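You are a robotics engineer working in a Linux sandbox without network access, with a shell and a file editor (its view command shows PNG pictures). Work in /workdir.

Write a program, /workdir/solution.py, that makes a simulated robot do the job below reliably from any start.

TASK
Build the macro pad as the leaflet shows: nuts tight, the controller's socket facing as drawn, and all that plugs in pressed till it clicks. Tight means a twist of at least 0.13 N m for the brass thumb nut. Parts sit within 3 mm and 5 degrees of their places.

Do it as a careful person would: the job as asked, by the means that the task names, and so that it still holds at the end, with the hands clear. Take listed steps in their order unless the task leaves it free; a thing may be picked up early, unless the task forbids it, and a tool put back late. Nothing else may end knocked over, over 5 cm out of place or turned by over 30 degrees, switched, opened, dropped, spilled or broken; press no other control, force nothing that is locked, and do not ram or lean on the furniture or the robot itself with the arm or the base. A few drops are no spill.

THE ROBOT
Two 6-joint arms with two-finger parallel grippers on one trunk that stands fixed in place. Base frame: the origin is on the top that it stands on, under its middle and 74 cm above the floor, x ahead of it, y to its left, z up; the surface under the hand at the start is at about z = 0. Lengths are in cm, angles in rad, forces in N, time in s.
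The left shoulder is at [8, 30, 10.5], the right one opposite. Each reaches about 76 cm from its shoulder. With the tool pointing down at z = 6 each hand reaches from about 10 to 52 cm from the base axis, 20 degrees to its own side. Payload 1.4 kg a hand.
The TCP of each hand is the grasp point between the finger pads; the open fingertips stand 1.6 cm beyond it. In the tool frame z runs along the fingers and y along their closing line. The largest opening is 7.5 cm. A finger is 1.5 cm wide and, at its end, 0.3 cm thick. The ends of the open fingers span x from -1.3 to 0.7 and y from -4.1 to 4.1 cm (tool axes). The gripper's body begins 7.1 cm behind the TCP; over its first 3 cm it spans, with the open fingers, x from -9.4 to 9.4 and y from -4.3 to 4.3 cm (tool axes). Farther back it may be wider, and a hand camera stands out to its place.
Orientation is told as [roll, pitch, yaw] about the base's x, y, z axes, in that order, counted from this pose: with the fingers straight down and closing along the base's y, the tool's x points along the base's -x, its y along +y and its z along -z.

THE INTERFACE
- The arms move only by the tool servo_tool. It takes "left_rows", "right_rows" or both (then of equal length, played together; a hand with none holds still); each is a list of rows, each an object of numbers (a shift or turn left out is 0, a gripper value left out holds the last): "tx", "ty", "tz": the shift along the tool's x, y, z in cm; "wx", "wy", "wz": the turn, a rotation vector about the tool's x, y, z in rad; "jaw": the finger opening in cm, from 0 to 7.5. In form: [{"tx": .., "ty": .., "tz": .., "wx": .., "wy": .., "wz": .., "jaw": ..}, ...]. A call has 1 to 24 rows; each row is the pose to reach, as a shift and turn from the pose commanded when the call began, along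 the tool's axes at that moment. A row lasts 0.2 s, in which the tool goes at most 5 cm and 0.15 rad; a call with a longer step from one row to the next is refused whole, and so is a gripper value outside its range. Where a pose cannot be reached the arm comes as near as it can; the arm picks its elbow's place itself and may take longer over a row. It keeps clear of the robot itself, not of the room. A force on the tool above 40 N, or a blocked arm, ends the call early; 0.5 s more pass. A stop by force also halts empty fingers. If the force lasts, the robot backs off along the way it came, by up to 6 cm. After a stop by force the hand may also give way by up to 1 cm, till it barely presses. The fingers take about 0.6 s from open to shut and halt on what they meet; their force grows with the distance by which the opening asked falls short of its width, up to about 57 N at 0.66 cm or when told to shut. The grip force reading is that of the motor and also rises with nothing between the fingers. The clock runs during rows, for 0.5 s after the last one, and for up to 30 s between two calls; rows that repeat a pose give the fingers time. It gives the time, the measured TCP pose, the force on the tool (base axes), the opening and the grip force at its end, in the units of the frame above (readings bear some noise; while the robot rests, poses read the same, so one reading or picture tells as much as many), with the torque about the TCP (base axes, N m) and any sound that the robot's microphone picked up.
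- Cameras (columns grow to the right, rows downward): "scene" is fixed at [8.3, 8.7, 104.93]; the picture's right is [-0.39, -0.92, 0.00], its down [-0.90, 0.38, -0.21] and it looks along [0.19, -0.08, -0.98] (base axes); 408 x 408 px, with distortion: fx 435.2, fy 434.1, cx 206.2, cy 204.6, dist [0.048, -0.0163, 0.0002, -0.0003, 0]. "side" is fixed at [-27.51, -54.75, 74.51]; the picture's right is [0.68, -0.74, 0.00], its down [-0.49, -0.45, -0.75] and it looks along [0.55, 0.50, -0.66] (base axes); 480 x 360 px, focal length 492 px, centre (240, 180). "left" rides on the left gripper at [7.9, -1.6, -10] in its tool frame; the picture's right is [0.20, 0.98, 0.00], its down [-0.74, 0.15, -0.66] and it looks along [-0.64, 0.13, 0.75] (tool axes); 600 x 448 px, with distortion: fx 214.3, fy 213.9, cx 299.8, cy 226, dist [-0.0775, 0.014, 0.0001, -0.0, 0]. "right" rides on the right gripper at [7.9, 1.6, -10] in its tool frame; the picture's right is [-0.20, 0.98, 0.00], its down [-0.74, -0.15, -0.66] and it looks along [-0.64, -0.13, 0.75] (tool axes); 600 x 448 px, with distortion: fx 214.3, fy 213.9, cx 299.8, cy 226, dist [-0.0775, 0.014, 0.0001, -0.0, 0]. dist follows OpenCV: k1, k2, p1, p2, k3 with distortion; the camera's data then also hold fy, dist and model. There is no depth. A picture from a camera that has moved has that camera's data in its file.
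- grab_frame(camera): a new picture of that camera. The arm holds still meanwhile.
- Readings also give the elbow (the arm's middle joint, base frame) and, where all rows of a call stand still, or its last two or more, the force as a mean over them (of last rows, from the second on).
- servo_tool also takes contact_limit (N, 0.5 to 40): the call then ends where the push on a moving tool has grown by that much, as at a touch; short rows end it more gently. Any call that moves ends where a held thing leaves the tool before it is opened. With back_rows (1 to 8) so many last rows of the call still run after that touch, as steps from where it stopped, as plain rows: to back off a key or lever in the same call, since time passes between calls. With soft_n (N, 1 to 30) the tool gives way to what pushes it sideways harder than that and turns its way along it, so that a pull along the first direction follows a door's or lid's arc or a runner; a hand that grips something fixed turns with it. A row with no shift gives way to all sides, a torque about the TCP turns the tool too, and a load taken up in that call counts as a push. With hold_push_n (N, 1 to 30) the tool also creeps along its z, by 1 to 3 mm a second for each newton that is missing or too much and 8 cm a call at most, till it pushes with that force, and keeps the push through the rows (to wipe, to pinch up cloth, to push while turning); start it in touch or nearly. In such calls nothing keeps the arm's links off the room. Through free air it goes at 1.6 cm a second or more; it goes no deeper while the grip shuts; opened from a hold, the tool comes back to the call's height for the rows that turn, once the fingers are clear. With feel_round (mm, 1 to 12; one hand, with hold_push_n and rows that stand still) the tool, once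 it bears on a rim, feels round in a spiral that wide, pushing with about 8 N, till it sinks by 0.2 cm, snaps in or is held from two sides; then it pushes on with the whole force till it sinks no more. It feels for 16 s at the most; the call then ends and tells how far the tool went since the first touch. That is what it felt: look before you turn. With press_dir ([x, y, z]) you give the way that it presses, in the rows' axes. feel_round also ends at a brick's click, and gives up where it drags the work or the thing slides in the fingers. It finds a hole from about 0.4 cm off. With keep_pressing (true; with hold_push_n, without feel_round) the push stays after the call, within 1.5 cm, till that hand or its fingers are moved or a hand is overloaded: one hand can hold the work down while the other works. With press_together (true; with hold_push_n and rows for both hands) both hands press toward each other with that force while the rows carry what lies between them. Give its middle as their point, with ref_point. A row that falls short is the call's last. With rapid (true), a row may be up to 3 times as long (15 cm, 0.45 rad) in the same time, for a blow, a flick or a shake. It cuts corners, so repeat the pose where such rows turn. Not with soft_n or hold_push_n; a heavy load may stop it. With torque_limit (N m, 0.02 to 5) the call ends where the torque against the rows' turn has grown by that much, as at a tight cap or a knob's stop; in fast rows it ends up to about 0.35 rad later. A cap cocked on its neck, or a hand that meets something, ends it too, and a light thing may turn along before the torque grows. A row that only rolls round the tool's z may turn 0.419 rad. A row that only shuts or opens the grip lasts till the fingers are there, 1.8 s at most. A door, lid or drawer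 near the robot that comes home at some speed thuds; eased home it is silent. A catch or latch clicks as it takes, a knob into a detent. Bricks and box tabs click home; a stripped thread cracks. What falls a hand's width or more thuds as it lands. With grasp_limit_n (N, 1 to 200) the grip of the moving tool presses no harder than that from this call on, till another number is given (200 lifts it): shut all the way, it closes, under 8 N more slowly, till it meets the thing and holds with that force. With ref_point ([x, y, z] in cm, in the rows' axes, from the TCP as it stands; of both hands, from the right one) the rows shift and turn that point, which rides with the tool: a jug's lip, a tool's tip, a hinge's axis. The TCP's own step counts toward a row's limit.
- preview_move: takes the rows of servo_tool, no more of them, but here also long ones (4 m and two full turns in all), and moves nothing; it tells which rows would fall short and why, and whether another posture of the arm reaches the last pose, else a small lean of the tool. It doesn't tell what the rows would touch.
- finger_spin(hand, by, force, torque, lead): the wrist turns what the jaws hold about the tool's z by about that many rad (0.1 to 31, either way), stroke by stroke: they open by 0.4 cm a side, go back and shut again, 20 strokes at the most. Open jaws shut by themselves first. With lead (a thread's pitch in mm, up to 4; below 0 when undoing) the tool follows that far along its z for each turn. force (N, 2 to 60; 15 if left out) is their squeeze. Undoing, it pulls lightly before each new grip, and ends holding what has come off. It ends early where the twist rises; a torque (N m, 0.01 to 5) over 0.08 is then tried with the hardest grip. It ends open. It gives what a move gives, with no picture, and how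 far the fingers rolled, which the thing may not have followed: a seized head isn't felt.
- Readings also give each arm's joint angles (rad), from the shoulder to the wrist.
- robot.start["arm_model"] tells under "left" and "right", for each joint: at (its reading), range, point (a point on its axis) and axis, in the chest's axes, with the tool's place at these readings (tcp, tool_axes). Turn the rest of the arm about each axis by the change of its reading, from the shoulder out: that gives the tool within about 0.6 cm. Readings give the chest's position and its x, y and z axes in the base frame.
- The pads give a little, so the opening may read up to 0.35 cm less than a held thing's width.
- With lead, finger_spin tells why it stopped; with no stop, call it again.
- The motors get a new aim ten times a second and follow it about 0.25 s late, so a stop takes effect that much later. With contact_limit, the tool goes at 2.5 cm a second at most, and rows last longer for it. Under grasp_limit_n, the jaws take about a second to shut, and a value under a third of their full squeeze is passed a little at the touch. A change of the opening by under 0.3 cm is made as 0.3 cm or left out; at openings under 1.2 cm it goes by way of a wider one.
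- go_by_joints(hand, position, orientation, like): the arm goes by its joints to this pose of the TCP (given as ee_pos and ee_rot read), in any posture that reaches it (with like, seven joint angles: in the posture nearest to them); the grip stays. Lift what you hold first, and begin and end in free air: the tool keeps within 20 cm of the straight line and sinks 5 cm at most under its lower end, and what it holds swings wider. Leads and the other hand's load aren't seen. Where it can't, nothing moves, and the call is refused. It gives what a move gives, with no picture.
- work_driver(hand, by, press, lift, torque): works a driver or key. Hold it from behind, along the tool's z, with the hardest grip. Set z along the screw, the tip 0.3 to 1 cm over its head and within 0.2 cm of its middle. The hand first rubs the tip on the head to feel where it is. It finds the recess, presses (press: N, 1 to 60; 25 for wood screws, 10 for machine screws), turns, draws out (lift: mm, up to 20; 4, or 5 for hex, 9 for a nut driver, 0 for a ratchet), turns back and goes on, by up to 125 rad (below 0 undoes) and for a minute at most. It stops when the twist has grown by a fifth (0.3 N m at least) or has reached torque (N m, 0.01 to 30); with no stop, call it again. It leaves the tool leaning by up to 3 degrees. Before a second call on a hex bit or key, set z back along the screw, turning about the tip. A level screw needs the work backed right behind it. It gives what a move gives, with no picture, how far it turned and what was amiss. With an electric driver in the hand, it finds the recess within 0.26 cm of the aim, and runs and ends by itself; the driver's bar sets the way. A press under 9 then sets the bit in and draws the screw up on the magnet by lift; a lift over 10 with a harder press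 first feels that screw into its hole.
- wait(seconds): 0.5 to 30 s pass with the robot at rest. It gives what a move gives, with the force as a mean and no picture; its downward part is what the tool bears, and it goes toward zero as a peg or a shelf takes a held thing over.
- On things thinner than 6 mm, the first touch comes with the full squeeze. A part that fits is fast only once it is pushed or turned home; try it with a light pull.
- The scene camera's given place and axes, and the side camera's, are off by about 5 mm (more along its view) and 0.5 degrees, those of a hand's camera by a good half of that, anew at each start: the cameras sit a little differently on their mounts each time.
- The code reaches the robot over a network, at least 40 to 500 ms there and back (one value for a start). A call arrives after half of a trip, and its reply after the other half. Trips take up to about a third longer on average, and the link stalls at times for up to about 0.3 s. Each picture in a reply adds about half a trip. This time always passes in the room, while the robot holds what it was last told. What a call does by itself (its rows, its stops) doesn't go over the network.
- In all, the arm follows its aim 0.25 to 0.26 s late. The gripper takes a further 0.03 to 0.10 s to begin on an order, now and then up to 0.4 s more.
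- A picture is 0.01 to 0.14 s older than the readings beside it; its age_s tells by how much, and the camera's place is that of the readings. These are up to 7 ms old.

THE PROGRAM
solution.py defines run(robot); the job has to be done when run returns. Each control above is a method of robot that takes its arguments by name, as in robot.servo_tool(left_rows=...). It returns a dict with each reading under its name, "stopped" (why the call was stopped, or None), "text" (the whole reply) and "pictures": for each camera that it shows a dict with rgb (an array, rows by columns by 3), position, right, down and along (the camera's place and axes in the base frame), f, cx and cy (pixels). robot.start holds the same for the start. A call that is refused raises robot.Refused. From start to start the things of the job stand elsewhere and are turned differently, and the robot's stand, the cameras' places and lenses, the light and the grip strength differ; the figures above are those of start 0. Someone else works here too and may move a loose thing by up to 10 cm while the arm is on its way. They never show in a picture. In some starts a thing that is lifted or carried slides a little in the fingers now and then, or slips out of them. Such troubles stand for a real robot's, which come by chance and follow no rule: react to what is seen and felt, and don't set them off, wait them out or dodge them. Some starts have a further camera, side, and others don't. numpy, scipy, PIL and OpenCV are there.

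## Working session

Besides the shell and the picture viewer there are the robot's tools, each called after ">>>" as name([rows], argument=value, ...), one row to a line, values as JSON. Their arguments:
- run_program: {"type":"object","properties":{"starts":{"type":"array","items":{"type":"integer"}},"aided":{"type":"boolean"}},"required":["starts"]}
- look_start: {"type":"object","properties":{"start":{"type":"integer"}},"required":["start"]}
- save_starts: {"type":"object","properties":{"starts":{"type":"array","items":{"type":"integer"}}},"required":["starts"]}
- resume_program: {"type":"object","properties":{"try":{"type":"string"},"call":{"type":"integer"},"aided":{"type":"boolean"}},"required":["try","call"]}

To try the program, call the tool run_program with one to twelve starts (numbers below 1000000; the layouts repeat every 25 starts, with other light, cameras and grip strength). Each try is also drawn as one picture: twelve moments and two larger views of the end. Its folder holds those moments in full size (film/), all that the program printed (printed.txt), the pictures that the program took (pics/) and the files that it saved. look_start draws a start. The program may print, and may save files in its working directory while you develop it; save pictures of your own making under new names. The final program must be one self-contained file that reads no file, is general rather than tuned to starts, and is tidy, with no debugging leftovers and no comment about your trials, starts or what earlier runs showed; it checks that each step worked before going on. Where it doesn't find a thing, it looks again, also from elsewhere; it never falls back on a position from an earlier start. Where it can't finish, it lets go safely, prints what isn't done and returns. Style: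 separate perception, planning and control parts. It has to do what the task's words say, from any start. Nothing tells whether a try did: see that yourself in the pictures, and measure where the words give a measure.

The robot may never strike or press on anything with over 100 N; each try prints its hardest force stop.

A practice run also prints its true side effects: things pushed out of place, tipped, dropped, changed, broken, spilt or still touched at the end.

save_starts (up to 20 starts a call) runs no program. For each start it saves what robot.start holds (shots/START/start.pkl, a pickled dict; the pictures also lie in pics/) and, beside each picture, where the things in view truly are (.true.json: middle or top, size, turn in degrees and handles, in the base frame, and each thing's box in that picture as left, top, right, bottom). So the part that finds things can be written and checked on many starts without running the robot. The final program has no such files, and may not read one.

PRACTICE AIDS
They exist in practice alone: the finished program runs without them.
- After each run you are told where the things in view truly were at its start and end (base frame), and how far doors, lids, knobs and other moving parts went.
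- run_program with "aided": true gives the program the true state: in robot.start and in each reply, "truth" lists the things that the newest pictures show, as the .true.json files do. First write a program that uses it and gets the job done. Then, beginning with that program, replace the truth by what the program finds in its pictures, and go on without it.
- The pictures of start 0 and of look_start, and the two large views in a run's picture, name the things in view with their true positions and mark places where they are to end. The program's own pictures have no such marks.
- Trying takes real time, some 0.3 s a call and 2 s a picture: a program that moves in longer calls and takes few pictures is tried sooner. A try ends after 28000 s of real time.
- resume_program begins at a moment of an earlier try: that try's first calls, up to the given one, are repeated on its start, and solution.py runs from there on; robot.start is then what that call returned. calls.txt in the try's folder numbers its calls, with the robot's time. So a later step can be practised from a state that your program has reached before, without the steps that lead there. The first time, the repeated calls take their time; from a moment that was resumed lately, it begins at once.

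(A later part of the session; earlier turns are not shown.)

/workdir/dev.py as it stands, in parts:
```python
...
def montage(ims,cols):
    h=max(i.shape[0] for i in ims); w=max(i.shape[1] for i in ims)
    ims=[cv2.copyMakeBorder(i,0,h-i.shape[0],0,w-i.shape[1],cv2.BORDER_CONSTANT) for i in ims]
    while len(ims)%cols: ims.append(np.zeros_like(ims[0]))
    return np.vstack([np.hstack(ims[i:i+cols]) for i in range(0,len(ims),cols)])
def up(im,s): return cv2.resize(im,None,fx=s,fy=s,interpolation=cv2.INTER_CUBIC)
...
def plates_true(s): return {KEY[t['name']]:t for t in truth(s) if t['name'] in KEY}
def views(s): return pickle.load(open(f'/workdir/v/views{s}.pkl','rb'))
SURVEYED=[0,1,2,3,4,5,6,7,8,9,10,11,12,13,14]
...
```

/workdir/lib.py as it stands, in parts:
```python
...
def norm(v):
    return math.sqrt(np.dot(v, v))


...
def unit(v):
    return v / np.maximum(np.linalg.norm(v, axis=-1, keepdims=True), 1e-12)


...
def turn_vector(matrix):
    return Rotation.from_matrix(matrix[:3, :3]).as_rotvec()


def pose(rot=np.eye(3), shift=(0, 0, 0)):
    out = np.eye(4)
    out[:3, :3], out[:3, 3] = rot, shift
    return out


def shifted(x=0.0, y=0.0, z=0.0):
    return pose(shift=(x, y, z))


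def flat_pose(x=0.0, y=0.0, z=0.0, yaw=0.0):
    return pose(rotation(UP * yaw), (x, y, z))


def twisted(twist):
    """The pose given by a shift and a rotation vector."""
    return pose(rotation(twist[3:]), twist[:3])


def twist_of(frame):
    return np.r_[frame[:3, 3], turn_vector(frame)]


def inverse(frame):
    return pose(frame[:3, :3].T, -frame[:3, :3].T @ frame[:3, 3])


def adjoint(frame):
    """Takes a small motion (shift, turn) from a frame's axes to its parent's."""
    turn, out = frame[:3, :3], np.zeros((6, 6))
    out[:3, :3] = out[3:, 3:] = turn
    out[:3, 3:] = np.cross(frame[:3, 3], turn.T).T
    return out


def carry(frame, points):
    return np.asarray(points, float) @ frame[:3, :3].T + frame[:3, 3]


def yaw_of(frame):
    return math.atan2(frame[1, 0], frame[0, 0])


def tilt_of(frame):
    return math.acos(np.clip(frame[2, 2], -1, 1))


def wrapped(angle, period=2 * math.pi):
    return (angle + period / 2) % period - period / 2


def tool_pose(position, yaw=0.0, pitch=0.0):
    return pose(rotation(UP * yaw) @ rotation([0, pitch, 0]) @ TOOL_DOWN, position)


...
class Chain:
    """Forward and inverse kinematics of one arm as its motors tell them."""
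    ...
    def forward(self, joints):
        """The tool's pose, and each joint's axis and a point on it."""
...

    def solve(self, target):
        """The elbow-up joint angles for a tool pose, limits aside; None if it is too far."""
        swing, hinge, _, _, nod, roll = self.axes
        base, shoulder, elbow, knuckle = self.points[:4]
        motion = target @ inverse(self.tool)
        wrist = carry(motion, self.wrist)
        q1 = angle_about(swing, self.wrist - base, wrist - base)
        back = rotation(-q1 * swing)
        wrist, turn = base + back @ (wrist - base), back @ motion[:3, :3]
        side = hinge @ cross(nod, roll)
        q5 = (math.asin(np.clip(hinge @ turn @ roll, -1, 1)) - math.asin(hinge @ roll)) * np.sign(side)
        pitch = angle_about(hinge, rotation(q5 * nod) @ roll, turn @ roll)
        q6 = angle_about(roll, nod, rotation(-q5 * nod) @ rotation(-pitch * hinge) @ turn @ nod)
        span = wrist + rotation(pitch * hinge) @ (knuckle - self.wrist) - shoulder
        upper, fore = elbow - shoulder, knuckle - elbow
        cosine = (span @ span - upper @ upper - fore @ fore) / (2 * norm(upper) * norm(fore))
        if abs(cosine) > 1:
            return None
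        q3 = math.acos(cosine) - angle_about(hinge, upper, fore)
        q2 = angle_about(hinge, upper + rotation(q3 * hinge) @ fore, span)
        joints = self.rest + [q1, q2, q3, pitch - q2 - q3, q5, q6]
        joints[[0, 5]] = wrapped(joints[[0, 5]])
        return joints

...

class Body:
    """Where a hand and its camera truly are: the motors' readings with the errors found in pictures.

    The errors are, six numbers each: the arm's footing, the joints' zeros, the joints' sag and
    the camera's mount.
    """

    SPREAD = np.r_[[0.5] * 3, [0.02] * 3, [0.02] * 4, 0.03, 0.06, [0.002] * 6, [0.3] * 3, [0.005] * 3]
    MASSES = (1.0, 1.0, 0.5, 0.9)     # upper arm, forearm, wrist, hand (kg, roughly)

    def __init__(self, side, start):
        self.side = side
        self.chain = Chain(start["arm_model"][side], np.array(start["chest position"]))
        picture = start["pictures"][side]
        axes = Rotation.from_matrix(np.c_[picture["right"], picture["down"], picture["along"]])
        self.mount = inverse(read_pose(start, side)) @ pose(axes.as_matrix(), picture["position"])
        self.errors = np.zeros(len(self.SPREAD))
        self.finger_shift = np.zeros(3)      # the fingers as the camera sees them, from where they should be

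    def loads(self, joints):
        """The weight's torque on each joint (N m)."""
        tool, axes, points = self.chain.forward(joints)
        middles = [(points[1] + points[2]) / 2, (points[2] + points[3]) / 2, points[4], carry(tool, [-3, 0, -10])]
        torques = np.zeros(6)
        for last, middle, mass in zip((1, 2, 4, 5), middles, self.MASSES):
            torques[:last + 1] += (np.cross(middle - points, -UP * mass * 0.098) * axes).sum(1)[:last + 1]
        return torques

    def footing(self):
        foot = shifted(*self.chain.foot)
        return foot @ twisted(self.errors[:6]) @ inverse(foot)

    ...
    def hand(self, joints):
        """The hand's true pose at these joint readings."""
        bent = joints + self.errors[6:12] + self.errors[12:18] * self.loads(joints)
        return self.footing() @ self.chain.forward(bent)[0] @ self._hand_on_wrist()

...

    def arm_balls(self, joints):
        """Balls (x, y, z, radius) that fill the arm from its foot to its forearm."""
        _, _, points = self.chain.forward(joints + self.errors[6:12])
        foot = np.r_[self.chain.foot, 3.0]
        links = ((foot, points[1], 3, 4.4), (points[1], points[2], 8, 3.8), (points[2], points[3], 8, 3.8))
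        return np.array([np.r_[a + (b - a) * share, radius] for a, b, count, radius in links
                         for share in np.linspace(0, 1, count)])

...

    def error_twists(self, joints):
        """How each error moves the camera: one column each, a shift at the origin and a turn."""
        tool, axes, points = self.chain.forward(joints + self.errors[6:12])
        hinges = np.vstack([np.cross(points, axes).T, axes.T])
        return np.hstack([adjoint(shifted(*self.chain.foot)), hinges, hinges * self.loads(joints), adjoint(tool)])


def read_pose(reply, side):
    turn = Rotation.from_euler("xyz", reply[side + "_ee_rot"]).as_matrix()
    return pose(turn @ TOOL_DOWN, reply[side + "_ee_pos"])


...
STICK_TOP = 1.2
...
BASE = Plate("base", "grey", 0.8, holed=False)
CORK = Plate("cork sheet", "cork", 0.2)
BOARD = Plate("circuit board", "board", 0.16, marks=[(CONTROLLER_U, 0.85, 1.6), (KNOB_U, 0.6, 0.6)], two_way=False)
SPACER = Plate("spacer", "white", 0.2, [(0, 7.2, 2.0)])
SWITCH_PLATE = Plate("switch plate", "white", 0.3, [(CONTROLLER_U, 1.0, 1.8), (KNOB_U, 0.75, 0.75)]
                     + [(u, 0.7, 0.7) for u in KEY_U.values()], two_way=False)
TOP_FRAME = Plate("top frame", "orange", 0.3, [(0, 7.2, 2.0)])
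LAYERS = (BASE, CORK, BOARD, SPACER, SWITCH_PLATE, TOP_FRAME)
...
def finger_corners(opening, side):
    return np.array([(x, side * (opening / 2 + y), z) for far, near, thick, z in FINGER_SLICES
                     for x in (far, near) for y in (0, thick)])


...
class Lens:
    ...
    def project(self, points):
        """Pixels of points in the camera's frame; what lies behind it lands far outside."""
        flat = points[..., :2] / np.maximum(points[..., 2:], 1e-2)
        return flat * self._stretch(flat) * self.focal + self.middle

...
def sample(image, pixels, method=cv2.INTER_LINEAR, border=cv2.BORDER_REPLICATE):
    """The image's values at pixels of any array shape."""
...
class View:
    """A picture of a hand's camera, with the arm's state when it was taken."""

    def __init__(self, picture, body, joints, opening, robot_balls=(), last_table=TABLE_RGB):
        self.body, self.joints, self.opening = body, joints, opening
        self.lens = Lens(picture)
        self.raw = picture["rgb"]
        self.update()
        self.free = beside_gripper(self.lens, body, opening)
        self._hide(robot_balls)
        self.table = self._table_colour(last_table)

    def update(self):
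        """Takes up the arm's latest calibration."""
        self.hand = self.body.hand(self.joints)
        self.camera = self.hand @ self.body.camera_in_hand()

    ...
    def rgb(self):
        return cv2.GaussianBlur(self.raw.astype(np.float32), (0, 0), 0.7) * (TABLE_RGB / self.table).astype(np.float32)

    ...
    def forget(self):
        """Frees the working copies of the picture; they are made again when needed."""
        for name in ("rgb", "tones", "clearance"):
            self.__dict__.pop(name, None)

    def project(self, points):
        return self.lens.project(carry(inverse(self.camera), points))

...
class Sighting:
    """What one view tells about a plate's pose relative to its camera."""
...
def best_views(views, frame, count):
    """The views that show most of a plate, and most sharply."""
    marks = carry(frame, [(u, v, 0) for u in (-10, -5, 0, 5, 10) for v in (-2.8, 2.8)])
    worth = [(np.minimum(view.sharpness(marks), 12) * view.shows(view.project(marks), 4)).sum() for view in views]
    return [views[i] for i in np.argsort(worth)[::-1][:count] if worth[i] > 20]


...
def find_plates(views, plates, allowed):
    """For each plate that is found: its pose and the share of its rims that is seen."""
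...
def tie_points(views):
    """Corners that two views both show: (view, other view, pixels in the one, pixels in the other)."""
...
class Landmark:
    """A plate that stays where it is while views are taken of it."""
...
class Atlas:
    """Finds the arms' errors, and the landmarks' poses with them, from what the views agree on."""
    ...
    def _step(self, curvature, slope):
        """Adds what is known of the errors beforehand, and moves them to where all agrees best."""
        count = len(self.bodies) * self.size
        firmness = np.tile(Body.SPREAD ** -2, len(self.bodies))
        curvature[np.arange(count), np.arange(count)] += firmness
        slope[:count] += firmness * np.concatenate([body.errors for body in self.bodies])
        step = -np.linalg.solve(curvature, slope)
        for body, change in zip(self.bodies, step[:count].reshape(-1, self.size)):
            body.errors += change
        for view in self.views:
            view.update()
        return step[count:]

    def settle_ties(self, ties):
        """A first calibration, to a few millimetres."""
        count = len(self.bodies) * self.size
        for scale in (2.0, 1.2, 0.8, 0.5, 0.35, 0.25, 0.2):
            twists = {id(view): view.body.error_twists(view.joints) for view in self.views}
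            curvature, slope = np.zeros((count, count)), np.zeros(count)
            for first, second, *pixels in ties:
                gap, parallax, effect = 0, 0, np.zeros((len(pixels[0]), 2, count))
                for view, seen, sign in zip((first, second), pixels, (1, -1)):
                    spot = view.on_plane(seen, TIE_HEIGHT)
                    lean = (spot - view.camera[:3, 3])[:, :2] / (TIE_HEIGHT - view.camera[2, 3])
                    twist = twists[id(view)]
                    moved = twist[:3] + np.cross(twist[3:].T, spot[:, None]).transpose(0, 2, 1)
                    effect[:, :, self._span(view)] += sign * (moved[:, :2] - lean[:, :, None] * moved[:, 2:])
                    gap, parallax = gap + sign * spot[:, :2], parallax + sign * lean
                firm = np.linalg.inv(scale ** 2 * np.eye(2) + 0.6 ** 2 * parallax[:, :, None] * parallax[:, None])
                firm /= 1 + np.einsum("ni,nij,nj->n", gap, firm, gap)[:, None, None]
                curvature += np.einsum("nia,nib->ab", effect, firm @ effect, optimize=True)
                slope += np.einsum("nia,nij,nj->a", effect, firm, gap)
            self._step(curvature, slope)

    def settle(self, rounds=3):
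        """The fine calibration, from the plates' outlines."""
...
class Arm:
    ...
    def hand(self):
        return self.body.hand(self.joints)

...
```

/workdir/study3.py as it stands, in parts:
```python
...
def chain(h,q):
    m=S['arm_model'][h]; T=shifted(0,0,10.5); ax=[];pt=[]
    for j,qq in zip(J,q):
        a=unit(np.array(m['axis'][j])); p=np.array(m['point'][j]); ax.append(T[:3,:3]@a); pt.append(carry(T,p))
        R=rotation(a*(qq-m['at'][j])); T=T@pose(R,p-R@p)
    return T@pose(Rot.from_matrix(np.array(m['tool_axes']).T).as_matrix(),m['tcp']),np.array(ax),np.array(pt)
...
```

View /workdir/v/a.png

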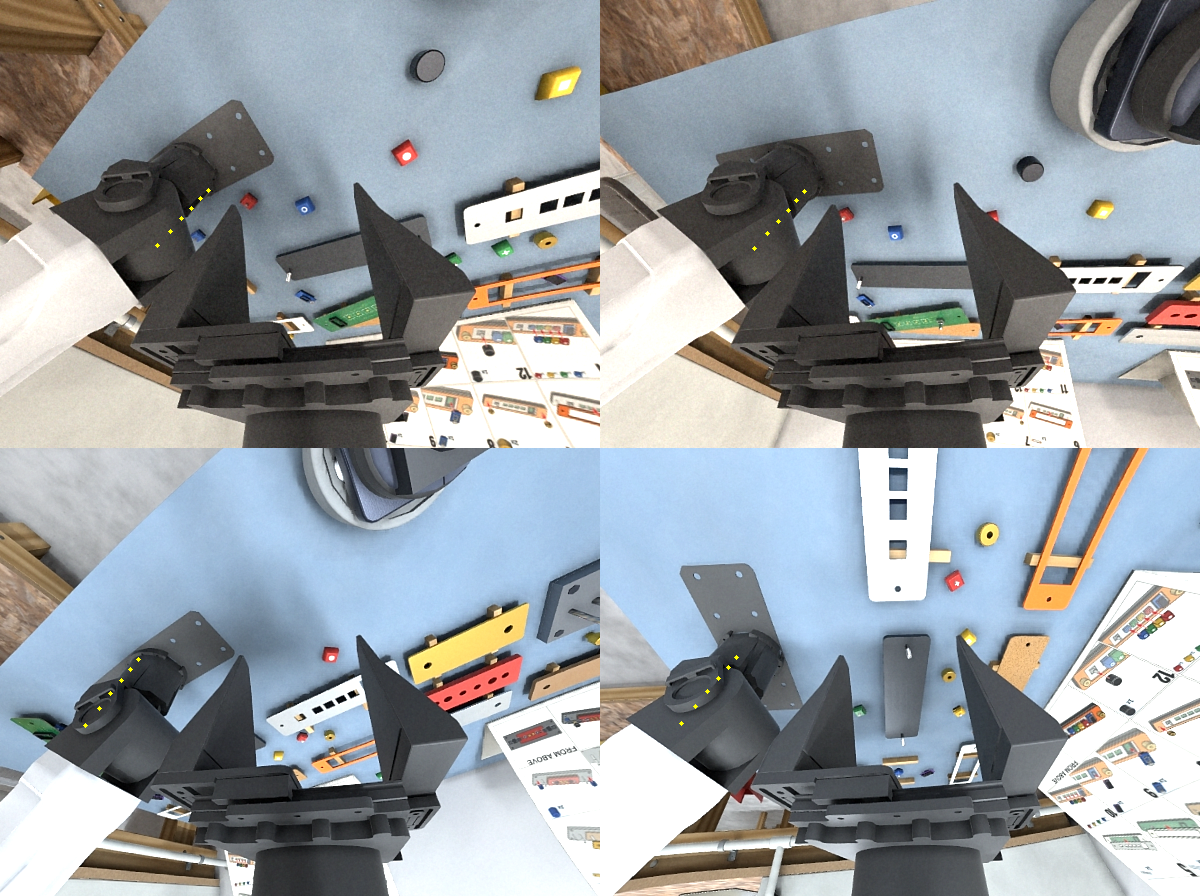

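```bash
cd /workdir && cat > t2.py <<'E'
from lib import *
from dev import *
np.set_printoptions(suppress=True,linewidth=200)
NM=dict(zip(('base','cork','board','spacer','plate','frame'),LAYERS))
for s in (1,9):
    vs,M=pickle.load(open(f'v/fine{s}.pkl','rb'));T=plates_true(s)
    A=np.array([M[k][:2,3] for k in ('base','plate','frame','spacer')]);B=np.array([T[k]['centre'][:2] for k in ('base','plate','frame','spacer')])
    Mx=cv2.estimateAffinePartial2D(A,B,method=cv2.LMEDS)[0]; a=math.atan2(Mx[1,0],Mx[0,0]); G=flat_pose(0,0,0,a); G[:2,3]=B.mean(0)-G[:2,:2]@A.mean(0)
    for v in sorted([v for v in vs if v.body.side=='right'],key=lambda v:v.joints[0]):
        firm=np.zeros((6,6));pull=np.zeros(6);n=0
        for k,f in M.items():
            g=Sighting(v,NM[k],f,[.5,.5,.5,.03,.03,.03])
            if g.good:
                gap=twist_of(inverse(g.frame)@f); E=-adjoint(inverse(f)@v.hand); firm+=E.T@g.firm@E; pull+=E.T@(g.firm@gap+g.pull); n+=1
        if n<2: continue
        d=-np.linalg.solve(firm,pull); h=G@v.hand@twisted(d); r=v.body.chain.forward(v.joints)[0]
        print(s,np.round(v.joints[[0,5]],2),n,'pos',np.round(h[:3,3]-r[:3,3],2),'rot',np.round(np.degrees(turn_vector(h@inverse(r))),1),'resid',np.round(d[:3],2),np.round(np.degrees(d[3:]),2))
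E
python3 t2.py
```

```text
1 [-1.25  0.64] 3 pos [-1.42 -2.52 -0.2 ] rot [-5.1 -3.1 -0.2] resid [-0.15 -0.11  0.05] [0.14 0.09 0.12]
1 [-0.78 -0.57] 6 pos [-0.54 -1.6  -0.39] rot [-3.7 -5.5  0.2] resid [-0.07 -0.03  0.  ] [ 0.14 -0.04 -0.22]
1 [-0.68  1.36] 4 pos [-0.38 -1.48  0.6 ] rot [-2.9 -5.3  0.3] resid [ 0.02 -0.    0.04] [ 0.07 -0.03 -0.13]
1 [-0.57 -1.21] 4 pos [-0.43 -1.1   0.16] rot [-2.5 -6.1  0.1] resid [-0.06  0.03 -0.1 ] [ 0.09  0.21 -0.04]
1 [-0.37 -1.35] 4 pos [-0.31 -0.74  0.28] rot [-1.  -6.3  0.2] resid [-0.03 -0.02 -0.06] [-0.16 -0.   -0.12]
1 [-0.01 -1.35] 4 pos [-0.28 -0.01  0.33] rot [ 1.2 -6.  -0.2] resid [ 0.03 -0.05 -0.1 ] [-0.45 -0.02  0.2 ]
1 [0.01 0.01] 3 pos [-0.14  0.25  0.07] rot [ 0.8 -6.4  0.1] resid [-0.02  0.02 -0.01] [-0.03 -0.13  0.01]
1 [0.09 1.43] 5 pos [0.02 0.5  0.64] rot [ 1.3 -5.9  0.3] resid [ 0.05  0.05 -0.03] [-0.09 -0.   -0.18]
1 [ 0.69 -1.35] 4 pos [-1.    1.29  0.18] rot [ 4.4 -3.9 -0.1] resid [ 0.07 -0.03 -0.03] [-0.35 -0.02  0.13]
1 [1.13 0.58] 3 pos [-2.    2.09 -0.45] rot [ 5.3 -2.3 -0.1] resid [0.02 0.08 0.06] [ 0.07 -0.11  0.09]
1 [1.15 1.46] 2 pos [-2.06  2.22  0.29] rot [ 5.  -1.7 -0.2] resid [ 0.1  -0.06  0.11] [0.13 0.04 0.34]
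9 [-0.91 -1.21] 2 pos [ 1.42  2.61 -0.51] rot [ 7.1  3.  -0. ] resid [ 0.26  0.29 -0.08] [-0.28  0.29  0.08]
9 [-0.68  1.36] 3 pos [ 1.03  1.45 -0.39] rot [5.4 4.1 0.3] resid [ 0.09 -0.04  0.09] [ 0.16 -0.21 -0.11]
9 [-0.56  0.64] 3 pos [1.12 1.11 0.31] rot [ 5.2  4.7 -0.2] resid [-0.04 -0.04 -0.04] [0.11 0.18 0.17]
9 [-0.55 -1.2 ] 3 pos [ 0.82  1.66 -0.69] rot [5.5 5.  0.3] resid [ 0.08 -0.13  0.09] [-0.   -0.05 -0.18]
9 [-0.02 -1.36] 3 pos [-0.08  0.27 -0.82] rot [ 2.   6.8 -0. ] resid [ 0.09 -0.08  0.07] [ 0.42 -0.32  0.26]
9 [0.01 0.01] 3 pos [ 0.15  0.2  -0.34] rot [1.6 6.6 0.4] resid [0.07 0.02 0.02] [ 0.01 -0.36 -0.04]
9 [0.01 1.35] 3 pos [ 0.57 -0.32 -0.46] rot [1.4 6.7 0.1] resid [-0.1   0.14  0.01] [-0.04  0.05  0.04]
9 [0.77 0.55] 5 pos [ 0.96 -1.57  0.1 ] rot [-3.9  5.5 -0. ] resid [-0.03  0.1   0.04] [ 0.19 -0.47 -0.08]
9 [1.12 0.57] 3 pos [ 1.54 -2.25  0.03] rot [-5.9  4.2 -0.2] resid [-0.01 -0.    0.05] [ 0.13 -0.18  0.05]
9 [1.13 1.43] 5 pos [ 1.48 -2.66 -0.72] rot [-5.8  4.4  0.2] resid [-0.   -0.09 -0.08] [-0.35  0.31  0.04]
9 [ 1.39 -1.35] 4 pos [ 1.7  -3.21 -1.01] rot [-7.9  3.  -0. ] resid [-0.02 -0.   -0.02] [-0.2   0.01  0.08]
9 [1.49 1.46] 4 pos [ 2.23 -3.15 -0.9 ] rot [-7.8  2.1  0.5] resid [ 0.15 -0.17 -0.  ] [ 0.26  0.2  -0.23]
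```

```bash
cd /workdir && cat > t2.py <<'E'
from lib import *
from dev import *
from scipy.optimize import least_squares
np.set_printoptions(suppress=True,linewidth=200)
NM=dict(zip(('base','cork','board','spacer','plate','frame'),LAYERS))
import os
if not os.path.exists('v/sight.pkl'):
    D={}
    for s in SURVEYED:
        vs,M=pickle.load(open(f'v/fine{s}.pkl','rb'));T=plates_true(s)
        M={k:f for k,f in M.items() if np.linalg.norm(f[:2,3]-T[k]['centre'][:2])<4}
        obs=[]
        for i,v in enumerate(vs):
            if v.body.side!='right': continue
            for k,f in M.items():
                g=Sighting(v,NM[k],f,[.5,.5,.5,.03,.03,.03])
                g=Sighting(v,NM[k],g.frame,[.5,.5,.5,.03,.03,.03],(3,2,2))
                if g.good and g.agreeing>50: obs.append((i,k,g.relative,g.firm,g.pull))
        D[s]=(vs[0].body,[v.joints for v in vs],M,obs)
    pickle.dump(D,open('v/sight.pkl','wb'))
D=pickle.load(open('v/sight.pkl','rb'))
def fit(s,variant):
    b,Q,M,obs=D[s]; c=b.chain; keys=list(M); used=sorted({o[0] for o in obs})
    R={i:c.forward(Q[i])[0] for i in used}; Ld={i:b.loads(Q[i]) for i in used}
    SP=np.r_[[1.5]*3,[.02]*3,[.03]*3,.05,.04,.06,[.006]*6,[.3]*3,[.005]*3,[.02]*2]
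    foot=shifted(*c.foot)
    W=[]
    for o in obs:
        w,V=np.linalg.eigh((o[3]+o[3].T)/2); w=np.maximum(w,1e-6); W.append((np.sqrt(w)[:,None]*V.T,(V.T@o[4])/np.sqrt(w)))
    def cams(e):
        out={}
        for i in used:
            F=foot@twisted(e[:6])@inverse(foot); S=shifted(*e[:3]); Fr=foot@twisted(np.r_[0,0,0,e[3:6]])@inverse(foot)
            if variant=='A': h=F@c.forward(Q[i]+e[6:12]+e[12:18]*Ld[i])[0]
            if variant=='B': q=c.solve(F@R[i]); h=c.forward(q+e[6:12]+e[12:18]*Ld[i])[0]
            if variant=='C': q=c.solve(S@R[i]); h=Fr@c.forward(q+e[6:12]+e[12:18]*Ld[i])[0]
            out[i]=h@twisted(e[18:24])@b.mount
        return out
    def res(x):
        e=x[:26]; C=cams(e); r=[e/SP]
        P={k:M[k]@twisted(x[26+6*j:32+6*j]) for j,k in enumerate(keys)}
        for o,(A,p) in zip(obs,W): r.append(A@twist_of(inverse(C[o[0]]@o[2])@P[o[1]])+p)
        r.append(x[26:]/np.tile([3,3,3,.3,.3,.3],len(keys)))
        for k in('plate','cork'):
            if k in P and tilt_of(M[k])<.02: r.append([(P[k][2,3]-1.2-NM[k].thickness)/.05,P[k][2,0]/.003,P[k][2,1]/.005])
        return np.concatenate(r)
    x=np.zeros(26+6*len(keys)); x[:24]=b.errors
    r=least_squares(res,x,loss='soft_l1',f_scale=2,max_nfev=6,x_scale='jac')
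    return r.cost*2/(6*len(obs)),r.x[:24]
for s in (1,9,3,11,12,10,4):
    o=[fit(s,v) for v in 'ABC']
    e=o[2][1]
    print(s,len(D[s][3]),[round(a[0],2) for a in o],np.round(e[:3],1),np.round(np.degrees(e[3:12]),1),np.round(np.degrees(e[13:17]),2),np.round(e[18:21],2),flush=True)
E
time python3 t2.py
```

```text
1 41 [np.float64(0.82), np.float64(0.54), np.float64(0.6)] [-2.   0.8  0.1] [-0.2 -1.   0.1  0.3  0.2  0.2 -6.3 -1.  -0. ] [ 0.06  0.07  0.53 -0.23] [ 0.13  0.13 -0.4 ]
9 31 [np.float64(0.87), np.float64(0.67), np.float64(0.65)] [ 1.9  0.3 -0.8] [-0.3 -1.1 -0.  -0.1  0.5 -0.1  6.1 -1.6 -0.7] [0.05 0.29 0.2  0.28] [-0.15  0.24 -0.36]
3 38 [np.float64(0.78), np.float64(0.77), np.float64(0.77)] [ 0.6  0.6 -0.5] [-0.  -0.8 -0.1 -0.3  0.2  0.5  2.  -1.4 -1.6] [ 0.04  0.23  0.23 -0.01] [-0.38 -0.31 -0.14]
11 31 [np.float64(0.53), np.float64(0.51), np.float64(0.5)] [ 0.9 -0.6 -0.5] [ 0.2 -1.2  0.   0.1  0.2  0.2  2.6  3.  -0.8] [0.03 0.08 0.52 0.11] [-0.08 -0.06  0.04]
12 43 [np.float64(0.6), np.float64(0.59), np.float64(0.59)] [-0.7  0.9 -0.7] [-0.1 -1.  -0.1 -0.2 -0.2 -0.7 -1.2 -1.1  1.1] [0.04 0.21 0.35 0.17] [-0.22 -0.16 -0.37]
10 43 [np.float64(0.54), np.float64(0.52), np.float64(0.52)] [-1.1  0.1 -0.5] [ 0.2 -1.4  0.2  0.6  0.  -0.4 -0.6  3.1  0.2] [ 0.06  0.14  0.46 -0.06] [ 0.41  0.28 -0.52]
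4 58 [np.float64(0.7), np.float64(0.7), np.float64(0.7)] [-0.  -0.6  0.4] [ 0.  -0.8  0.2  0.5  0.1  1.2 -2.4 -0.9 -0.1] [0.04 0.1  0.29 0.06] [ 0.19  0.16 -0.56]
real	0m43.159s
user	0m52.898s
sys	0m0.228s
```

```bash
cd /workdir && python3 - <<'E'
p='src/20_kinematics.py'; s=open(p).read()
a=s.index("class Body:"); b=s.index("    def loads(self")
s=s[:a]+'''class Body:
    """Where a hand and its camera truly are: the motors' readings with the errors found in pictures.

    The errors are, six numbers each: the readings' origin, the joints' zeros, the joints' sag and
    the camera's mount.
    """

    SPREAD = np.r_[[1.5] * 3, [0.02] * 3, [0.02] * 3, 0.06, 0.04, 0.05, [0.005] * 6, [0.3] * 3, [0.005] * 3]
    MASSES = (1.0, 1.0, 0.5, 0.9)     # upper arm, forearm, wrist, hand (kg, roughly)

    def __init__(self, side, start):
        self.side = side
        self.chain = Chain(start["arm_model"][side], np.array(start["chest position"]))
        picture = start["pictures"][side]
        axes = Rotation.from_matrix(np.c_[picture["right"], picture["down"], picture["along"]])
        self.mount = inverse(read_pose(start, side)) @ pose(axes.as_matrix(), picture["position"])
        self.errors = np.zeros(len(self.SPREAD))
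        self.finger_shift = np.zeros(3)      # the fingers as the camera sees them, from where they should be

'''+s[b:]
a=s.index("    def footing(self)"); b=s.index("    def arm_balls")
s=s[:a]+'''    def _origin(self):
        foot = shifted(*self.chain.foot)
        return foot @ twisted(self.errors[:6]) @ inverse(foot)

    def camera_in_hand(self):
        """The camera in the frame of the hand, whose origin is the grasp point between the pads."""
        return shifted(*-self.finger_shift) @ self.mount

    def _hand_on_wrist(self):
        return twisted(self.errors[18:]) @ shifted(*self.finger_shift)

    def joints(self, reading):
        """The true joint angles at a reading of the tool's pose."""
        joints = self.chain.solve(self._origin() @ reading, stretch=True)
        return joints + self.errors[6:12] + self.errors[12:18] * self.loads(joints)

    def hand(self, reading):
        """The hand's true pose at a reading of the tool's pose."""
        return self.chain.forward(self.joints(reading))[0] @ self._hand_on_wrist()

    def reading_for(self, hand):
        """What the tool's pose reads when the hand has this true pose."""
        joints = self.chain.solve(hand @ inverse(self._hand_on_wrist()), stretch=True) - self.errors[6:12]
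        unloaded = joints - self.errors[12:18] * self.loads(joints)
        unloaded = joints - self.errors[12:18] * self.loads(unloaded)
        return inverse(self._origin()) @ self.chain.forward(unloaded)[0]

'''+s[b:]
s=s.replace("self.chain.forward(joints + self.errors[6:12])","self.chain.forward(joints)")
s=s.replace('''    def solve(self, target):
        """The elbow-up joint angles for a tool pose, limits aside; None if it is too far."""''','''    def solve(self, target, stretch=False):
        """The elbow-up joint angles for a tool pose, limits aside; if it is too far, None or a stretched arm."""''')
s=s.replace('''        if abs(cosine) > 1:
            return None
        q3 = math.acos(cosine) -''','''        if abs(cosine) > 1 and not stretch:
            return None
        q3 = math.acos(np.clip(cosine, -1, 1)) -''')
s=s.replace('''    def error_twists(self, joints):
        """How each error moves the camera: one column each, a shift at the origin and a turn."""
''','''    def error_twists(self, reading):
        """How each error moves the camera: one column each, a shift at the origin and a turn."""
        joints = self.joints(reading)
''')
open(p,'w').write(s)

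p='src/30_view.py'; s=open(p).read()
s=s.replace("def __init__(self, picture, body, joints, opening,","def __init__(self, picture, body, reading, opening,")
s=s.replace("self.body, self.joints, self.opening = body, joints, opening","self.body, self.reading, self.opening = body, reading, opening")
s=s.replace("self.body.hand(self.joints)","self.body.hand(self.reading)")
open(p,'w').write(s)

p='src/34_atlas.py'; s=open(p).read()
s=s.replace("error_twists(view.joints)","error_twists(view.reading)")
s=s.replace('''        step = -np.linalg.solve(curvature, slope)
''','''        for index, body in enumerate(self.bodies):      # straight ahead of an arm, its readings are out by millimetres only
            span, ahead = slice(index * self.size, (index + 1) * self.size), np.r_[body.chain.foot + [34, 0], 12]
            effect = (adjoint(shifted(*-ahead)) @ body.error_twists(tool_pose(ahead)))[:3]
            curvature[span, span] += effect.T @ effect / 0.5 ** 2
            slope[span] += effect.T @ (body.hand(tool_pose(ahead))[:3, 3] - ahead) / 0.5 ** 2
        step = -np.linalg.solve(curvature, slope)
''')
open(p,'w').write(s)

p='src/25_kit.py'; s=open(p).read()
s=s.replace("[(0, 7.2, 2.0)]","[(0, 7.15, 2.0)]")
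open(p,'w').write(s)
E
./build.sh
cat > prep.py <<'E'
# recorded surveys (old View.joints) -> calibrated views + plates, in v/fineN.pkl
from lib import *
from dev import *
import re,sys,time
np.set_printoptions(suppress=True,linewidth=200)
NM=dict(zip(LAYERS,('base','cork','board','spacer','plate','frame')))
for s in [int(a) for a in sys.argv[1:]] or SURVEYED:
    vs=pickle.load(open(glob.glob(f'runs/00[89]_start{s}/views.pkl')[0],'rb')); T=plates_true(s); o=[]
    for v in vs: v.reading=v.body.chain.forward(v.joints)[0]; v.update()
    A=Atlas([vs[0].body,vs[1].body]); A.views=vs
    ties=tie_points(vs); A.settle_ties(ties)
    F=find_plates(vs,(TOP_FRAME,SWITCH_PLATE,BOARD,SPACER,CORK,BASE),lambda x,y:(x<50)&(y<T['frame']['centre'][1]+12)); M={}
    for p,(f,sh) in F.items():
        M[p]=Landmark(f,(p.thickness,) if p is BASE else (p.thickness+STICK_TOP,)); A.landmarks.append(M[p])
    for it in range(2):
        for p,m in M.items():
            m.sightings=[g for g in (Sighting(v,p,m.frame,[.3,.3,.3,.03,.02,.02]) for v in best_views(vs,m.frame,10)) if g.good]
        A.settle(4)
    for p in LAYERS:
        if p not in M: o.append(NM[p]+' MISSING'); continue
        f=M[p].frame; t=T[NM[p]]; c=carry(f,[0,0,{'board':.9,'base':.8}.get(NM[p],-p.thickness/2)])
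        d=c-t['centre']
        o.append(f"{NM[p][:2]} {F[p][1]:.2f} {d[0]:.1f},{d[1]:.1f},{d[2]:.2f} y{wrapped(np.degrees(yaw_of(f))-t['yaw'],180 if p.two_way else 360):.0f} t{np.degrees(tilt_of(f))-t['tilt']:.1f}")
    print(s,'|'.join(o))
    for v in vs: v.forget()
    pickle.dump((vs,{NM[p]:m.frame for p,m in M.items()}),open(f'v/fine{s}.pkl','wb'))
E
rm v/views*.pkl; python3 prep.py
```

```text
0 ba 0.96 0.2,0.1,0.01 y-0 t1.6|co 0.86 0.3,0.1,0.00 y0 t0.4|bo 0.85 0.3,-0.0,-0.11 y0 t-0.2|sp 0.81 0.3,-0.0,-0.00 y0 t0.1|pl 0.88 0.2,0.1,-0.06 y0 t0.1|fr 0.88 0.2,0.1,-0.06 y0 t0.2
1 ba 0.83 0.3,-0.2,0.01 y-0 t0.2|co 0.84 0.3,-0.2,-0.01 y-0 t0.2|bo 0.83 0.3,-0.2,0.03 y-1 t0.6|sp 0.73 0.2,-0.3,0.00 y0 t0.1|pl 0.91 0.3,-0.1,-0.08 y-0 t0.1|fr 0.82 0.4,-0.2,-0.04 y-0 t0.1
2 ba 0.89 -0.2,0.1,0.02 y0 t0.1|co 0.90 -0.2,0.1,-0.00 y-0 t0.2|bo 0.88 -0.3,0.1,-0.08 y-0 t-0.4|sp 0.93 -0.3,0.1,0.00 y-0 t0.1|pl 0.98 -0.2,0.2,-0.05 y-1 t0.2|fr 0.88 -0.1,0.1,-0.06 y-0 t0.2
3 ba 0.76 -0.5,0.1,0.02 y-1 t0.3|co 0.82 -0.5,0.0,0.00 y-0 t0.0|bo 0.92 -0.6,-0.1,-0.11 y-0 t0.0|sp 0.91 -0.5,-0.0,0.07 y-0 t0.4|pl 0.87 -0.4,0.1,-0.06 y-0 t0.3|fr 0.76 -0.4,0.1,-0.05 y0 t0.1
4 ba 0.88 0.1,-0.4,-0.00 y0 t0.1|co 0.84 0.2,-0.4,-0.01 y0 t0.2|bo 0.81 0.1,-0.5,-0.04 y0 t-0.3|sp 0.89 0.2,-0.4,0.01 y0 t0.1|pl 0.94 0.1,-0.3,-0.01 y-0 t0.1|fr 0.88 0.2,-0.3,-0.07 y0 t0.1
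5 ba 0.93 0.4,0.2,-0.00 y-1 t0.2|co 0.85 0.3,0.1,-0.00 y-1 t0.4|bo 0.87 0.1,0.0,-0.06 y179 t-0.4|sp 0.87 0.1,-0.0,0.00 y-0 t0.1|pl 0.95 0.5,0.1,-0.06 y-0 t0.3|fr 0.91 0.5,-0.0,-0.06 y-0 t0.1
6 ba 0.85 -0.2,-0.1,0.00 y0 t0.0|co 0.73 -0.1,-0.1,-0.02 y-1 t0.1|bo 0.88 -0.2,-0.2,-0.12 y-1 t0.1|sp 0.72 -0.2,-0.2,0.00 y-0 t0.0|pl 0.87 -0.1,-0.0,-0.04 y-0 t0.3|fr 0.89 -0.0,-0.1,-0.06 y-0 t0.2
7 ba 0.83 -0.3,0.2,0.10 y-0 t2.7|co 0.44 1.4,-56.6,-0.02 y-83 t5.4|bo 0.90 -0.3,0.2,-0.24 y-0 t-2.0|sp 0.84 -0.3,0.2,-0.19 y0 t-1.3|pl 0.98 -0.4,0.2,0.24 y0 t1.9|fr 0.87 -0.4,0.2,-0.21 y0 t1.9
8 ba 0.89 -0.1,0.0,0.01 y-0 t0.0|co 0.83 -0.0,0.1,-0.00 y1 t0.2|bo 0.96 -0.0,-0.0,-0.10 y-0 t0.5|sp 0.96 -0.0,0.0,0.01 y0 t0.1|pl 0.97 -0.2,0.1,-0.06 y0 t0.3|fr 0.86 -0.2,0.2,-0.05 y0 t0.1
9 ba 0.77 -0.7,0.0,0.08 y0 t0.1|co 0.79 -38.8,-57.5,0.59 y-89 t1.7|bo 0.51 -0.6,0.0,-0.08 y0 t0.2|sp 0.73 -0.5,-0.0,-0.01 y0 t0.2|pl 0.62 -0.6,0.0,-0.06 y0 t0.1|fr 0.51 -0.6,0.0,-0.06 y0 t0.3
10 ba 0.93 0.3,-0.0,-0.00 y-0 t0.1|co 0.81 0.4,-0.0,-0.01 y0 t0.1|bo 0.96 0.3,-0.1,-0.11 y0 t-0.5|sp 0.96 0.4,-0.1,0.00 y-0 t0.2|pl 0.99 0.3,0.0,-0.03 y0 t0.2|fr 0.88 0.3,0.0,-0.06 y0 t0.1
11 ba 0.86 -0.3,-0.1,0.01 y-0 t0.0|co 0.94 -0.2,-0.2,-0.11 y-0 t0.3|bo 0.75 -0.3,-0.2,-0.20 y180 t0.0|sp 0.53 9.4,28.2,0.01 y0 t1.1|pl 0.92 -0.2,-0.0,-0.06 y-0 t0.3|fr 0.89 -0.2,-0.1,-0.13 y-0 t0.2
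12 ba 0.86 -0.1,0.1,0.01 y-0 t0.1|co 0.95 -0.2,0.2,0.01 y-0 t0.3|bo 0.89 -0.1,0.2,-0.10 y-0 t0.1|sp 0.83 -0.1,0.2,0.01 y-0 t0.1|pl 1.00 -0.1,0.2,-0.06 y0 t0.4|fr 0.90 -0.0,0.2,-0.07 y-0 t0.1
13 ba 0.79 -0.3,0.0,0.01 y0 t0.1|co 0.74 -0.3,0.2,0.03 y1 t0.2|bo 0.89 -0.1,0.1,-0.01 y180 t0.4|sp 0.87 -0.1,0.2,-0.01 y0 t0.1|pl 0.88 -0.4,0.2,-0.04 y-0 t0.2|fr 0.86 -0.4,0.2,-0.06 y0 t0.2
14 ba 0.91 0.0,0.2,0.04 y-0 t0.7|co 0.88 0.0,0.2,-0.01 y0 t0.2|bo 0.92 0.0,0.1,-0.06 y0 t0.1|sp 0.96 0.1,0.2,0.01 y0 t0.2|pl 0.93 -0.1,0.2,-0.05 y0 t0.3|fr 0.92 -0.0,0.3,-0.06 y0 t0.0
```

```bash
cd /workdir
cat > t2.py <<'E'
from lib import *
from dev import *
ims=[]
for s in (10,12,1):
    vs,M=pickle.load(open(f'v/fine{s}.pkl','rb'))
    R=[v for v in vs if v.body.side=='right']; b=R[0].body
    med=np.median([v.rgb for v in R],0)
    b.finger_shift=-b.errors[18:21]*0   # nominal
    to=inverse(twisted(b.errors[18:])@b.mount)
    for side in (-1,1):
        c=R[0].lens.project(carry(to,finger_corners(7.5,side)))
        m=np.round(c[:4].mean(0)+[0,14]).astype(int); S=8;h=24
        im=up(np.clip(med[m[1]-h:m[1]+h,m[0]-h:m[0]+h,::-1]*1.8,0,255).astype(np.uint8),S)
        for q in c: cv2.circle(im,tuple(np.round((q-m+h+.5)*S-.5).astype(int).tolist()),3,(0,255,255),-1)
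        ims.append(im)
cv2.imwrite('v/a.png',montage(ims[0::2]+ims[1::2],3))
E
python3 t2.py
```

```text
(no output)
```

View /workdir/v/a.png

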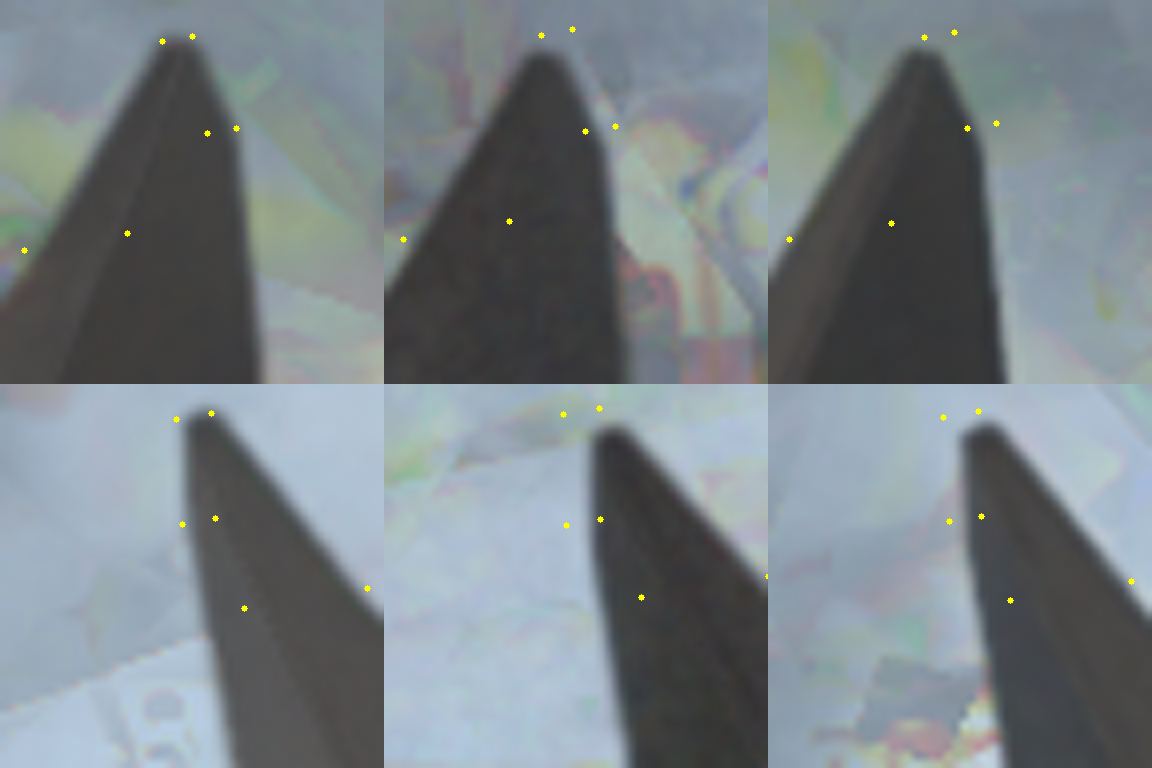

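```bash
cd /workdir && cat > t2.py <<'E'
from lib import *
from dev import *
from scipy.optimize import least_squares
np.set_printoptions(suppress=True,linewidth=200,precision=2)
D=[]
for s in SURVEYED:
    vs,M=pickle.load(open(f'v/fine{s}.pkl','rb'))
    for side in ('right','left'):
        R=[v for v in vs if v.body.side==side]; b=R[0].body
        med=np.median([v.rgb.mean(-1) for v in R],0).astype(np.float32)
        D.append((s,side,b.mount,b.errors[18:].copy(),R[0].lens,med,R[0].opening))
    del vs
def outline(g,side,w):
    far,near,th,z,far2,near2,th2=g
    P=np.array([(near2,w/2+th2,-.9),(near,w/2+th,z),(near,w/2,z),(far,w/2,z),(far2,w/2,-.9)])*[1,side,1]
    T=[np.linspace(.1,.85,8),[.4,.5,.6],[.3,.5,.7],np.linspace(.15,.9,8)]
    pts=np.array([P[i]+t*(P[i+1]-P[i]) for i in range(4) for t in T[i]]); d=np.array([P[i+1]-P[i] for i in range(4) for t in T[i]])
    return pts,d
def model(g,sh,d):
    p,t=[np.vstack(a) for a in zip(*[outline(g,sd,d[6]) for sd in (-1,1)])]
    to=inverse(shifted(*sh)@d[2]); px=d[4].project(carry(to,p)); a=unit(d[4].project(carry(to,p+.01*t))-px)
    n=np.c_[a[:,1],-a[:,0]]*np.sign(p[:,1:2])*-1
    return px,n
g=np.array([-.6,.45,.28,1.6,-2.4,.45,.85]); S=np.zeros((len(D),3))
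for reach in (7,4,2,2):
    obs=[]
    for d,sh in zip(D,S):
        px,n=model(g,sh,d); o=np.arange(-reach,reach+.01,.25)
        pr=sample(d[5],px[:,None]+n[:,None]*o[:,None],cv2.INTER_CUBIC); gr=np.gradient(pr,axis=1)
        obs.append((px+n*o[gr.argmax(1)][:,None],n))
    def res(x):
        r=[((model(x[:7],x[7+3*i:10+3*i],d)[0]-o[0])*o[1]).sum(1)/.3 for i,(d,o) in enumerate(zip(D,obs))]
        return np.concatenate(r+[x[7:]/.25,(x[:7]-[-.6,.45,.28,1.6,-2.4,.45,.85])/.5])
    r=least_squares(res,np.r_[g,S.ravel()],loss='soft_l1',max_nfev=5); g=r.x[:7]; S=r.x[7:].reshape(-1,3)
    print(g,np.median(np.abs(r.fun))*.3)
for d,sh in zip(D,S):
    if d[1]=='right': print(d[0],sh,d[3][:3],d[3][:3]-sh,d[6])
print(S[0::2].mean(0),S[1::2].mean(0),S.std(0))
E
time python3 t2.py
```

```text
[-0.61  0.53  0.31  1.58 -2.46  0.47  0.79] 0.665259943322549
[-0.59  0.63  0.28  1.55 -2.53  0.62  0.69] 0.3099927357072949
[-0.55  0.61  0.27  1.55 -2.53  0.68  0.65] 0.20122603518513518
[-0.55  0.61  0.28  1.56 -2.53  0.69  0.65] 0.2261584383822226
0 [ 0.24 -0.07  0.14] [ 0.27 -0.07 -0.22] [ 0.02  0.   -0.36] 7.5
1 [ 0.07  0.1  -0.08] [ 0.16  0.15 -0.6 ] [ 0.09  0.04 -0.52] 7.49
2 [-0.21 -0.11 -0.02] [-0.21 -0.1  -0.38] [-0.    0.01 -0.36] 7.5
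3 [-0.15 -0.13  0.25] [-0.36 -0.3  -0.26] [-0.22 -0.18 -0.51] 7.5
4 [ 0.19  0.16 -0.27] [ 0.17  0.16 -0.53] [-0.02 -0.01 -0.25] 7.5
5 [0.11 0.05 0.12] [ 0.12  0.05 -0.4 ] [ 0.01 -0.   -0.52] 7.5
6 [-0.07  0.2  -0.02] [-0.08  0.26 -0.25] [-0.01  0.06 -0.23] 7.5
7 [ 0.14 -0.09 -0.15] [ 0.11  0.   -0.46] [-0.03  0.09 -0.31] 7.51
8 [-0.06 -0.14 -0.12] [-0.06 -0.14 -0.46] [-0.   -0.01 -0.34] 7.5
9 [-0.31  0.23  0.33] [-0.2   0.24 -0.27] [ 0.11  0.02 -0.59] 7.51
10 [ 0.44  0.24 -0.27] [ 0.36  0.28 -0.31] [-0.07  0.04 -0.04] 7.5
11 [-0.09 -0.1   0.2 ] [-0.1  -0.09  0.12] [-0.01  0.01 -0.08] 7.5
12 [-0.23 -0.23  0.06] [-0.24 -0.16 -0.42] [-0.01  0.07 -0.48] 7.51
13 [-0.13 -0.4  -0.03] [-0.19 -0.41 -0.14] [-0.06 -0.01 -0.11] 7.51
14 [ 0.16 -0.32 -0.15] [ 0.17 -0.29 -0.57] [ 0.01  0.03 -0.42] 7.49
[ 0.01 -0.04 -0.  ] [-0.03  0.01  0.  ] [0.22 0.19 0.21]
real	0m12.353s
user	0m13.407s
sys	0m0.187s
```

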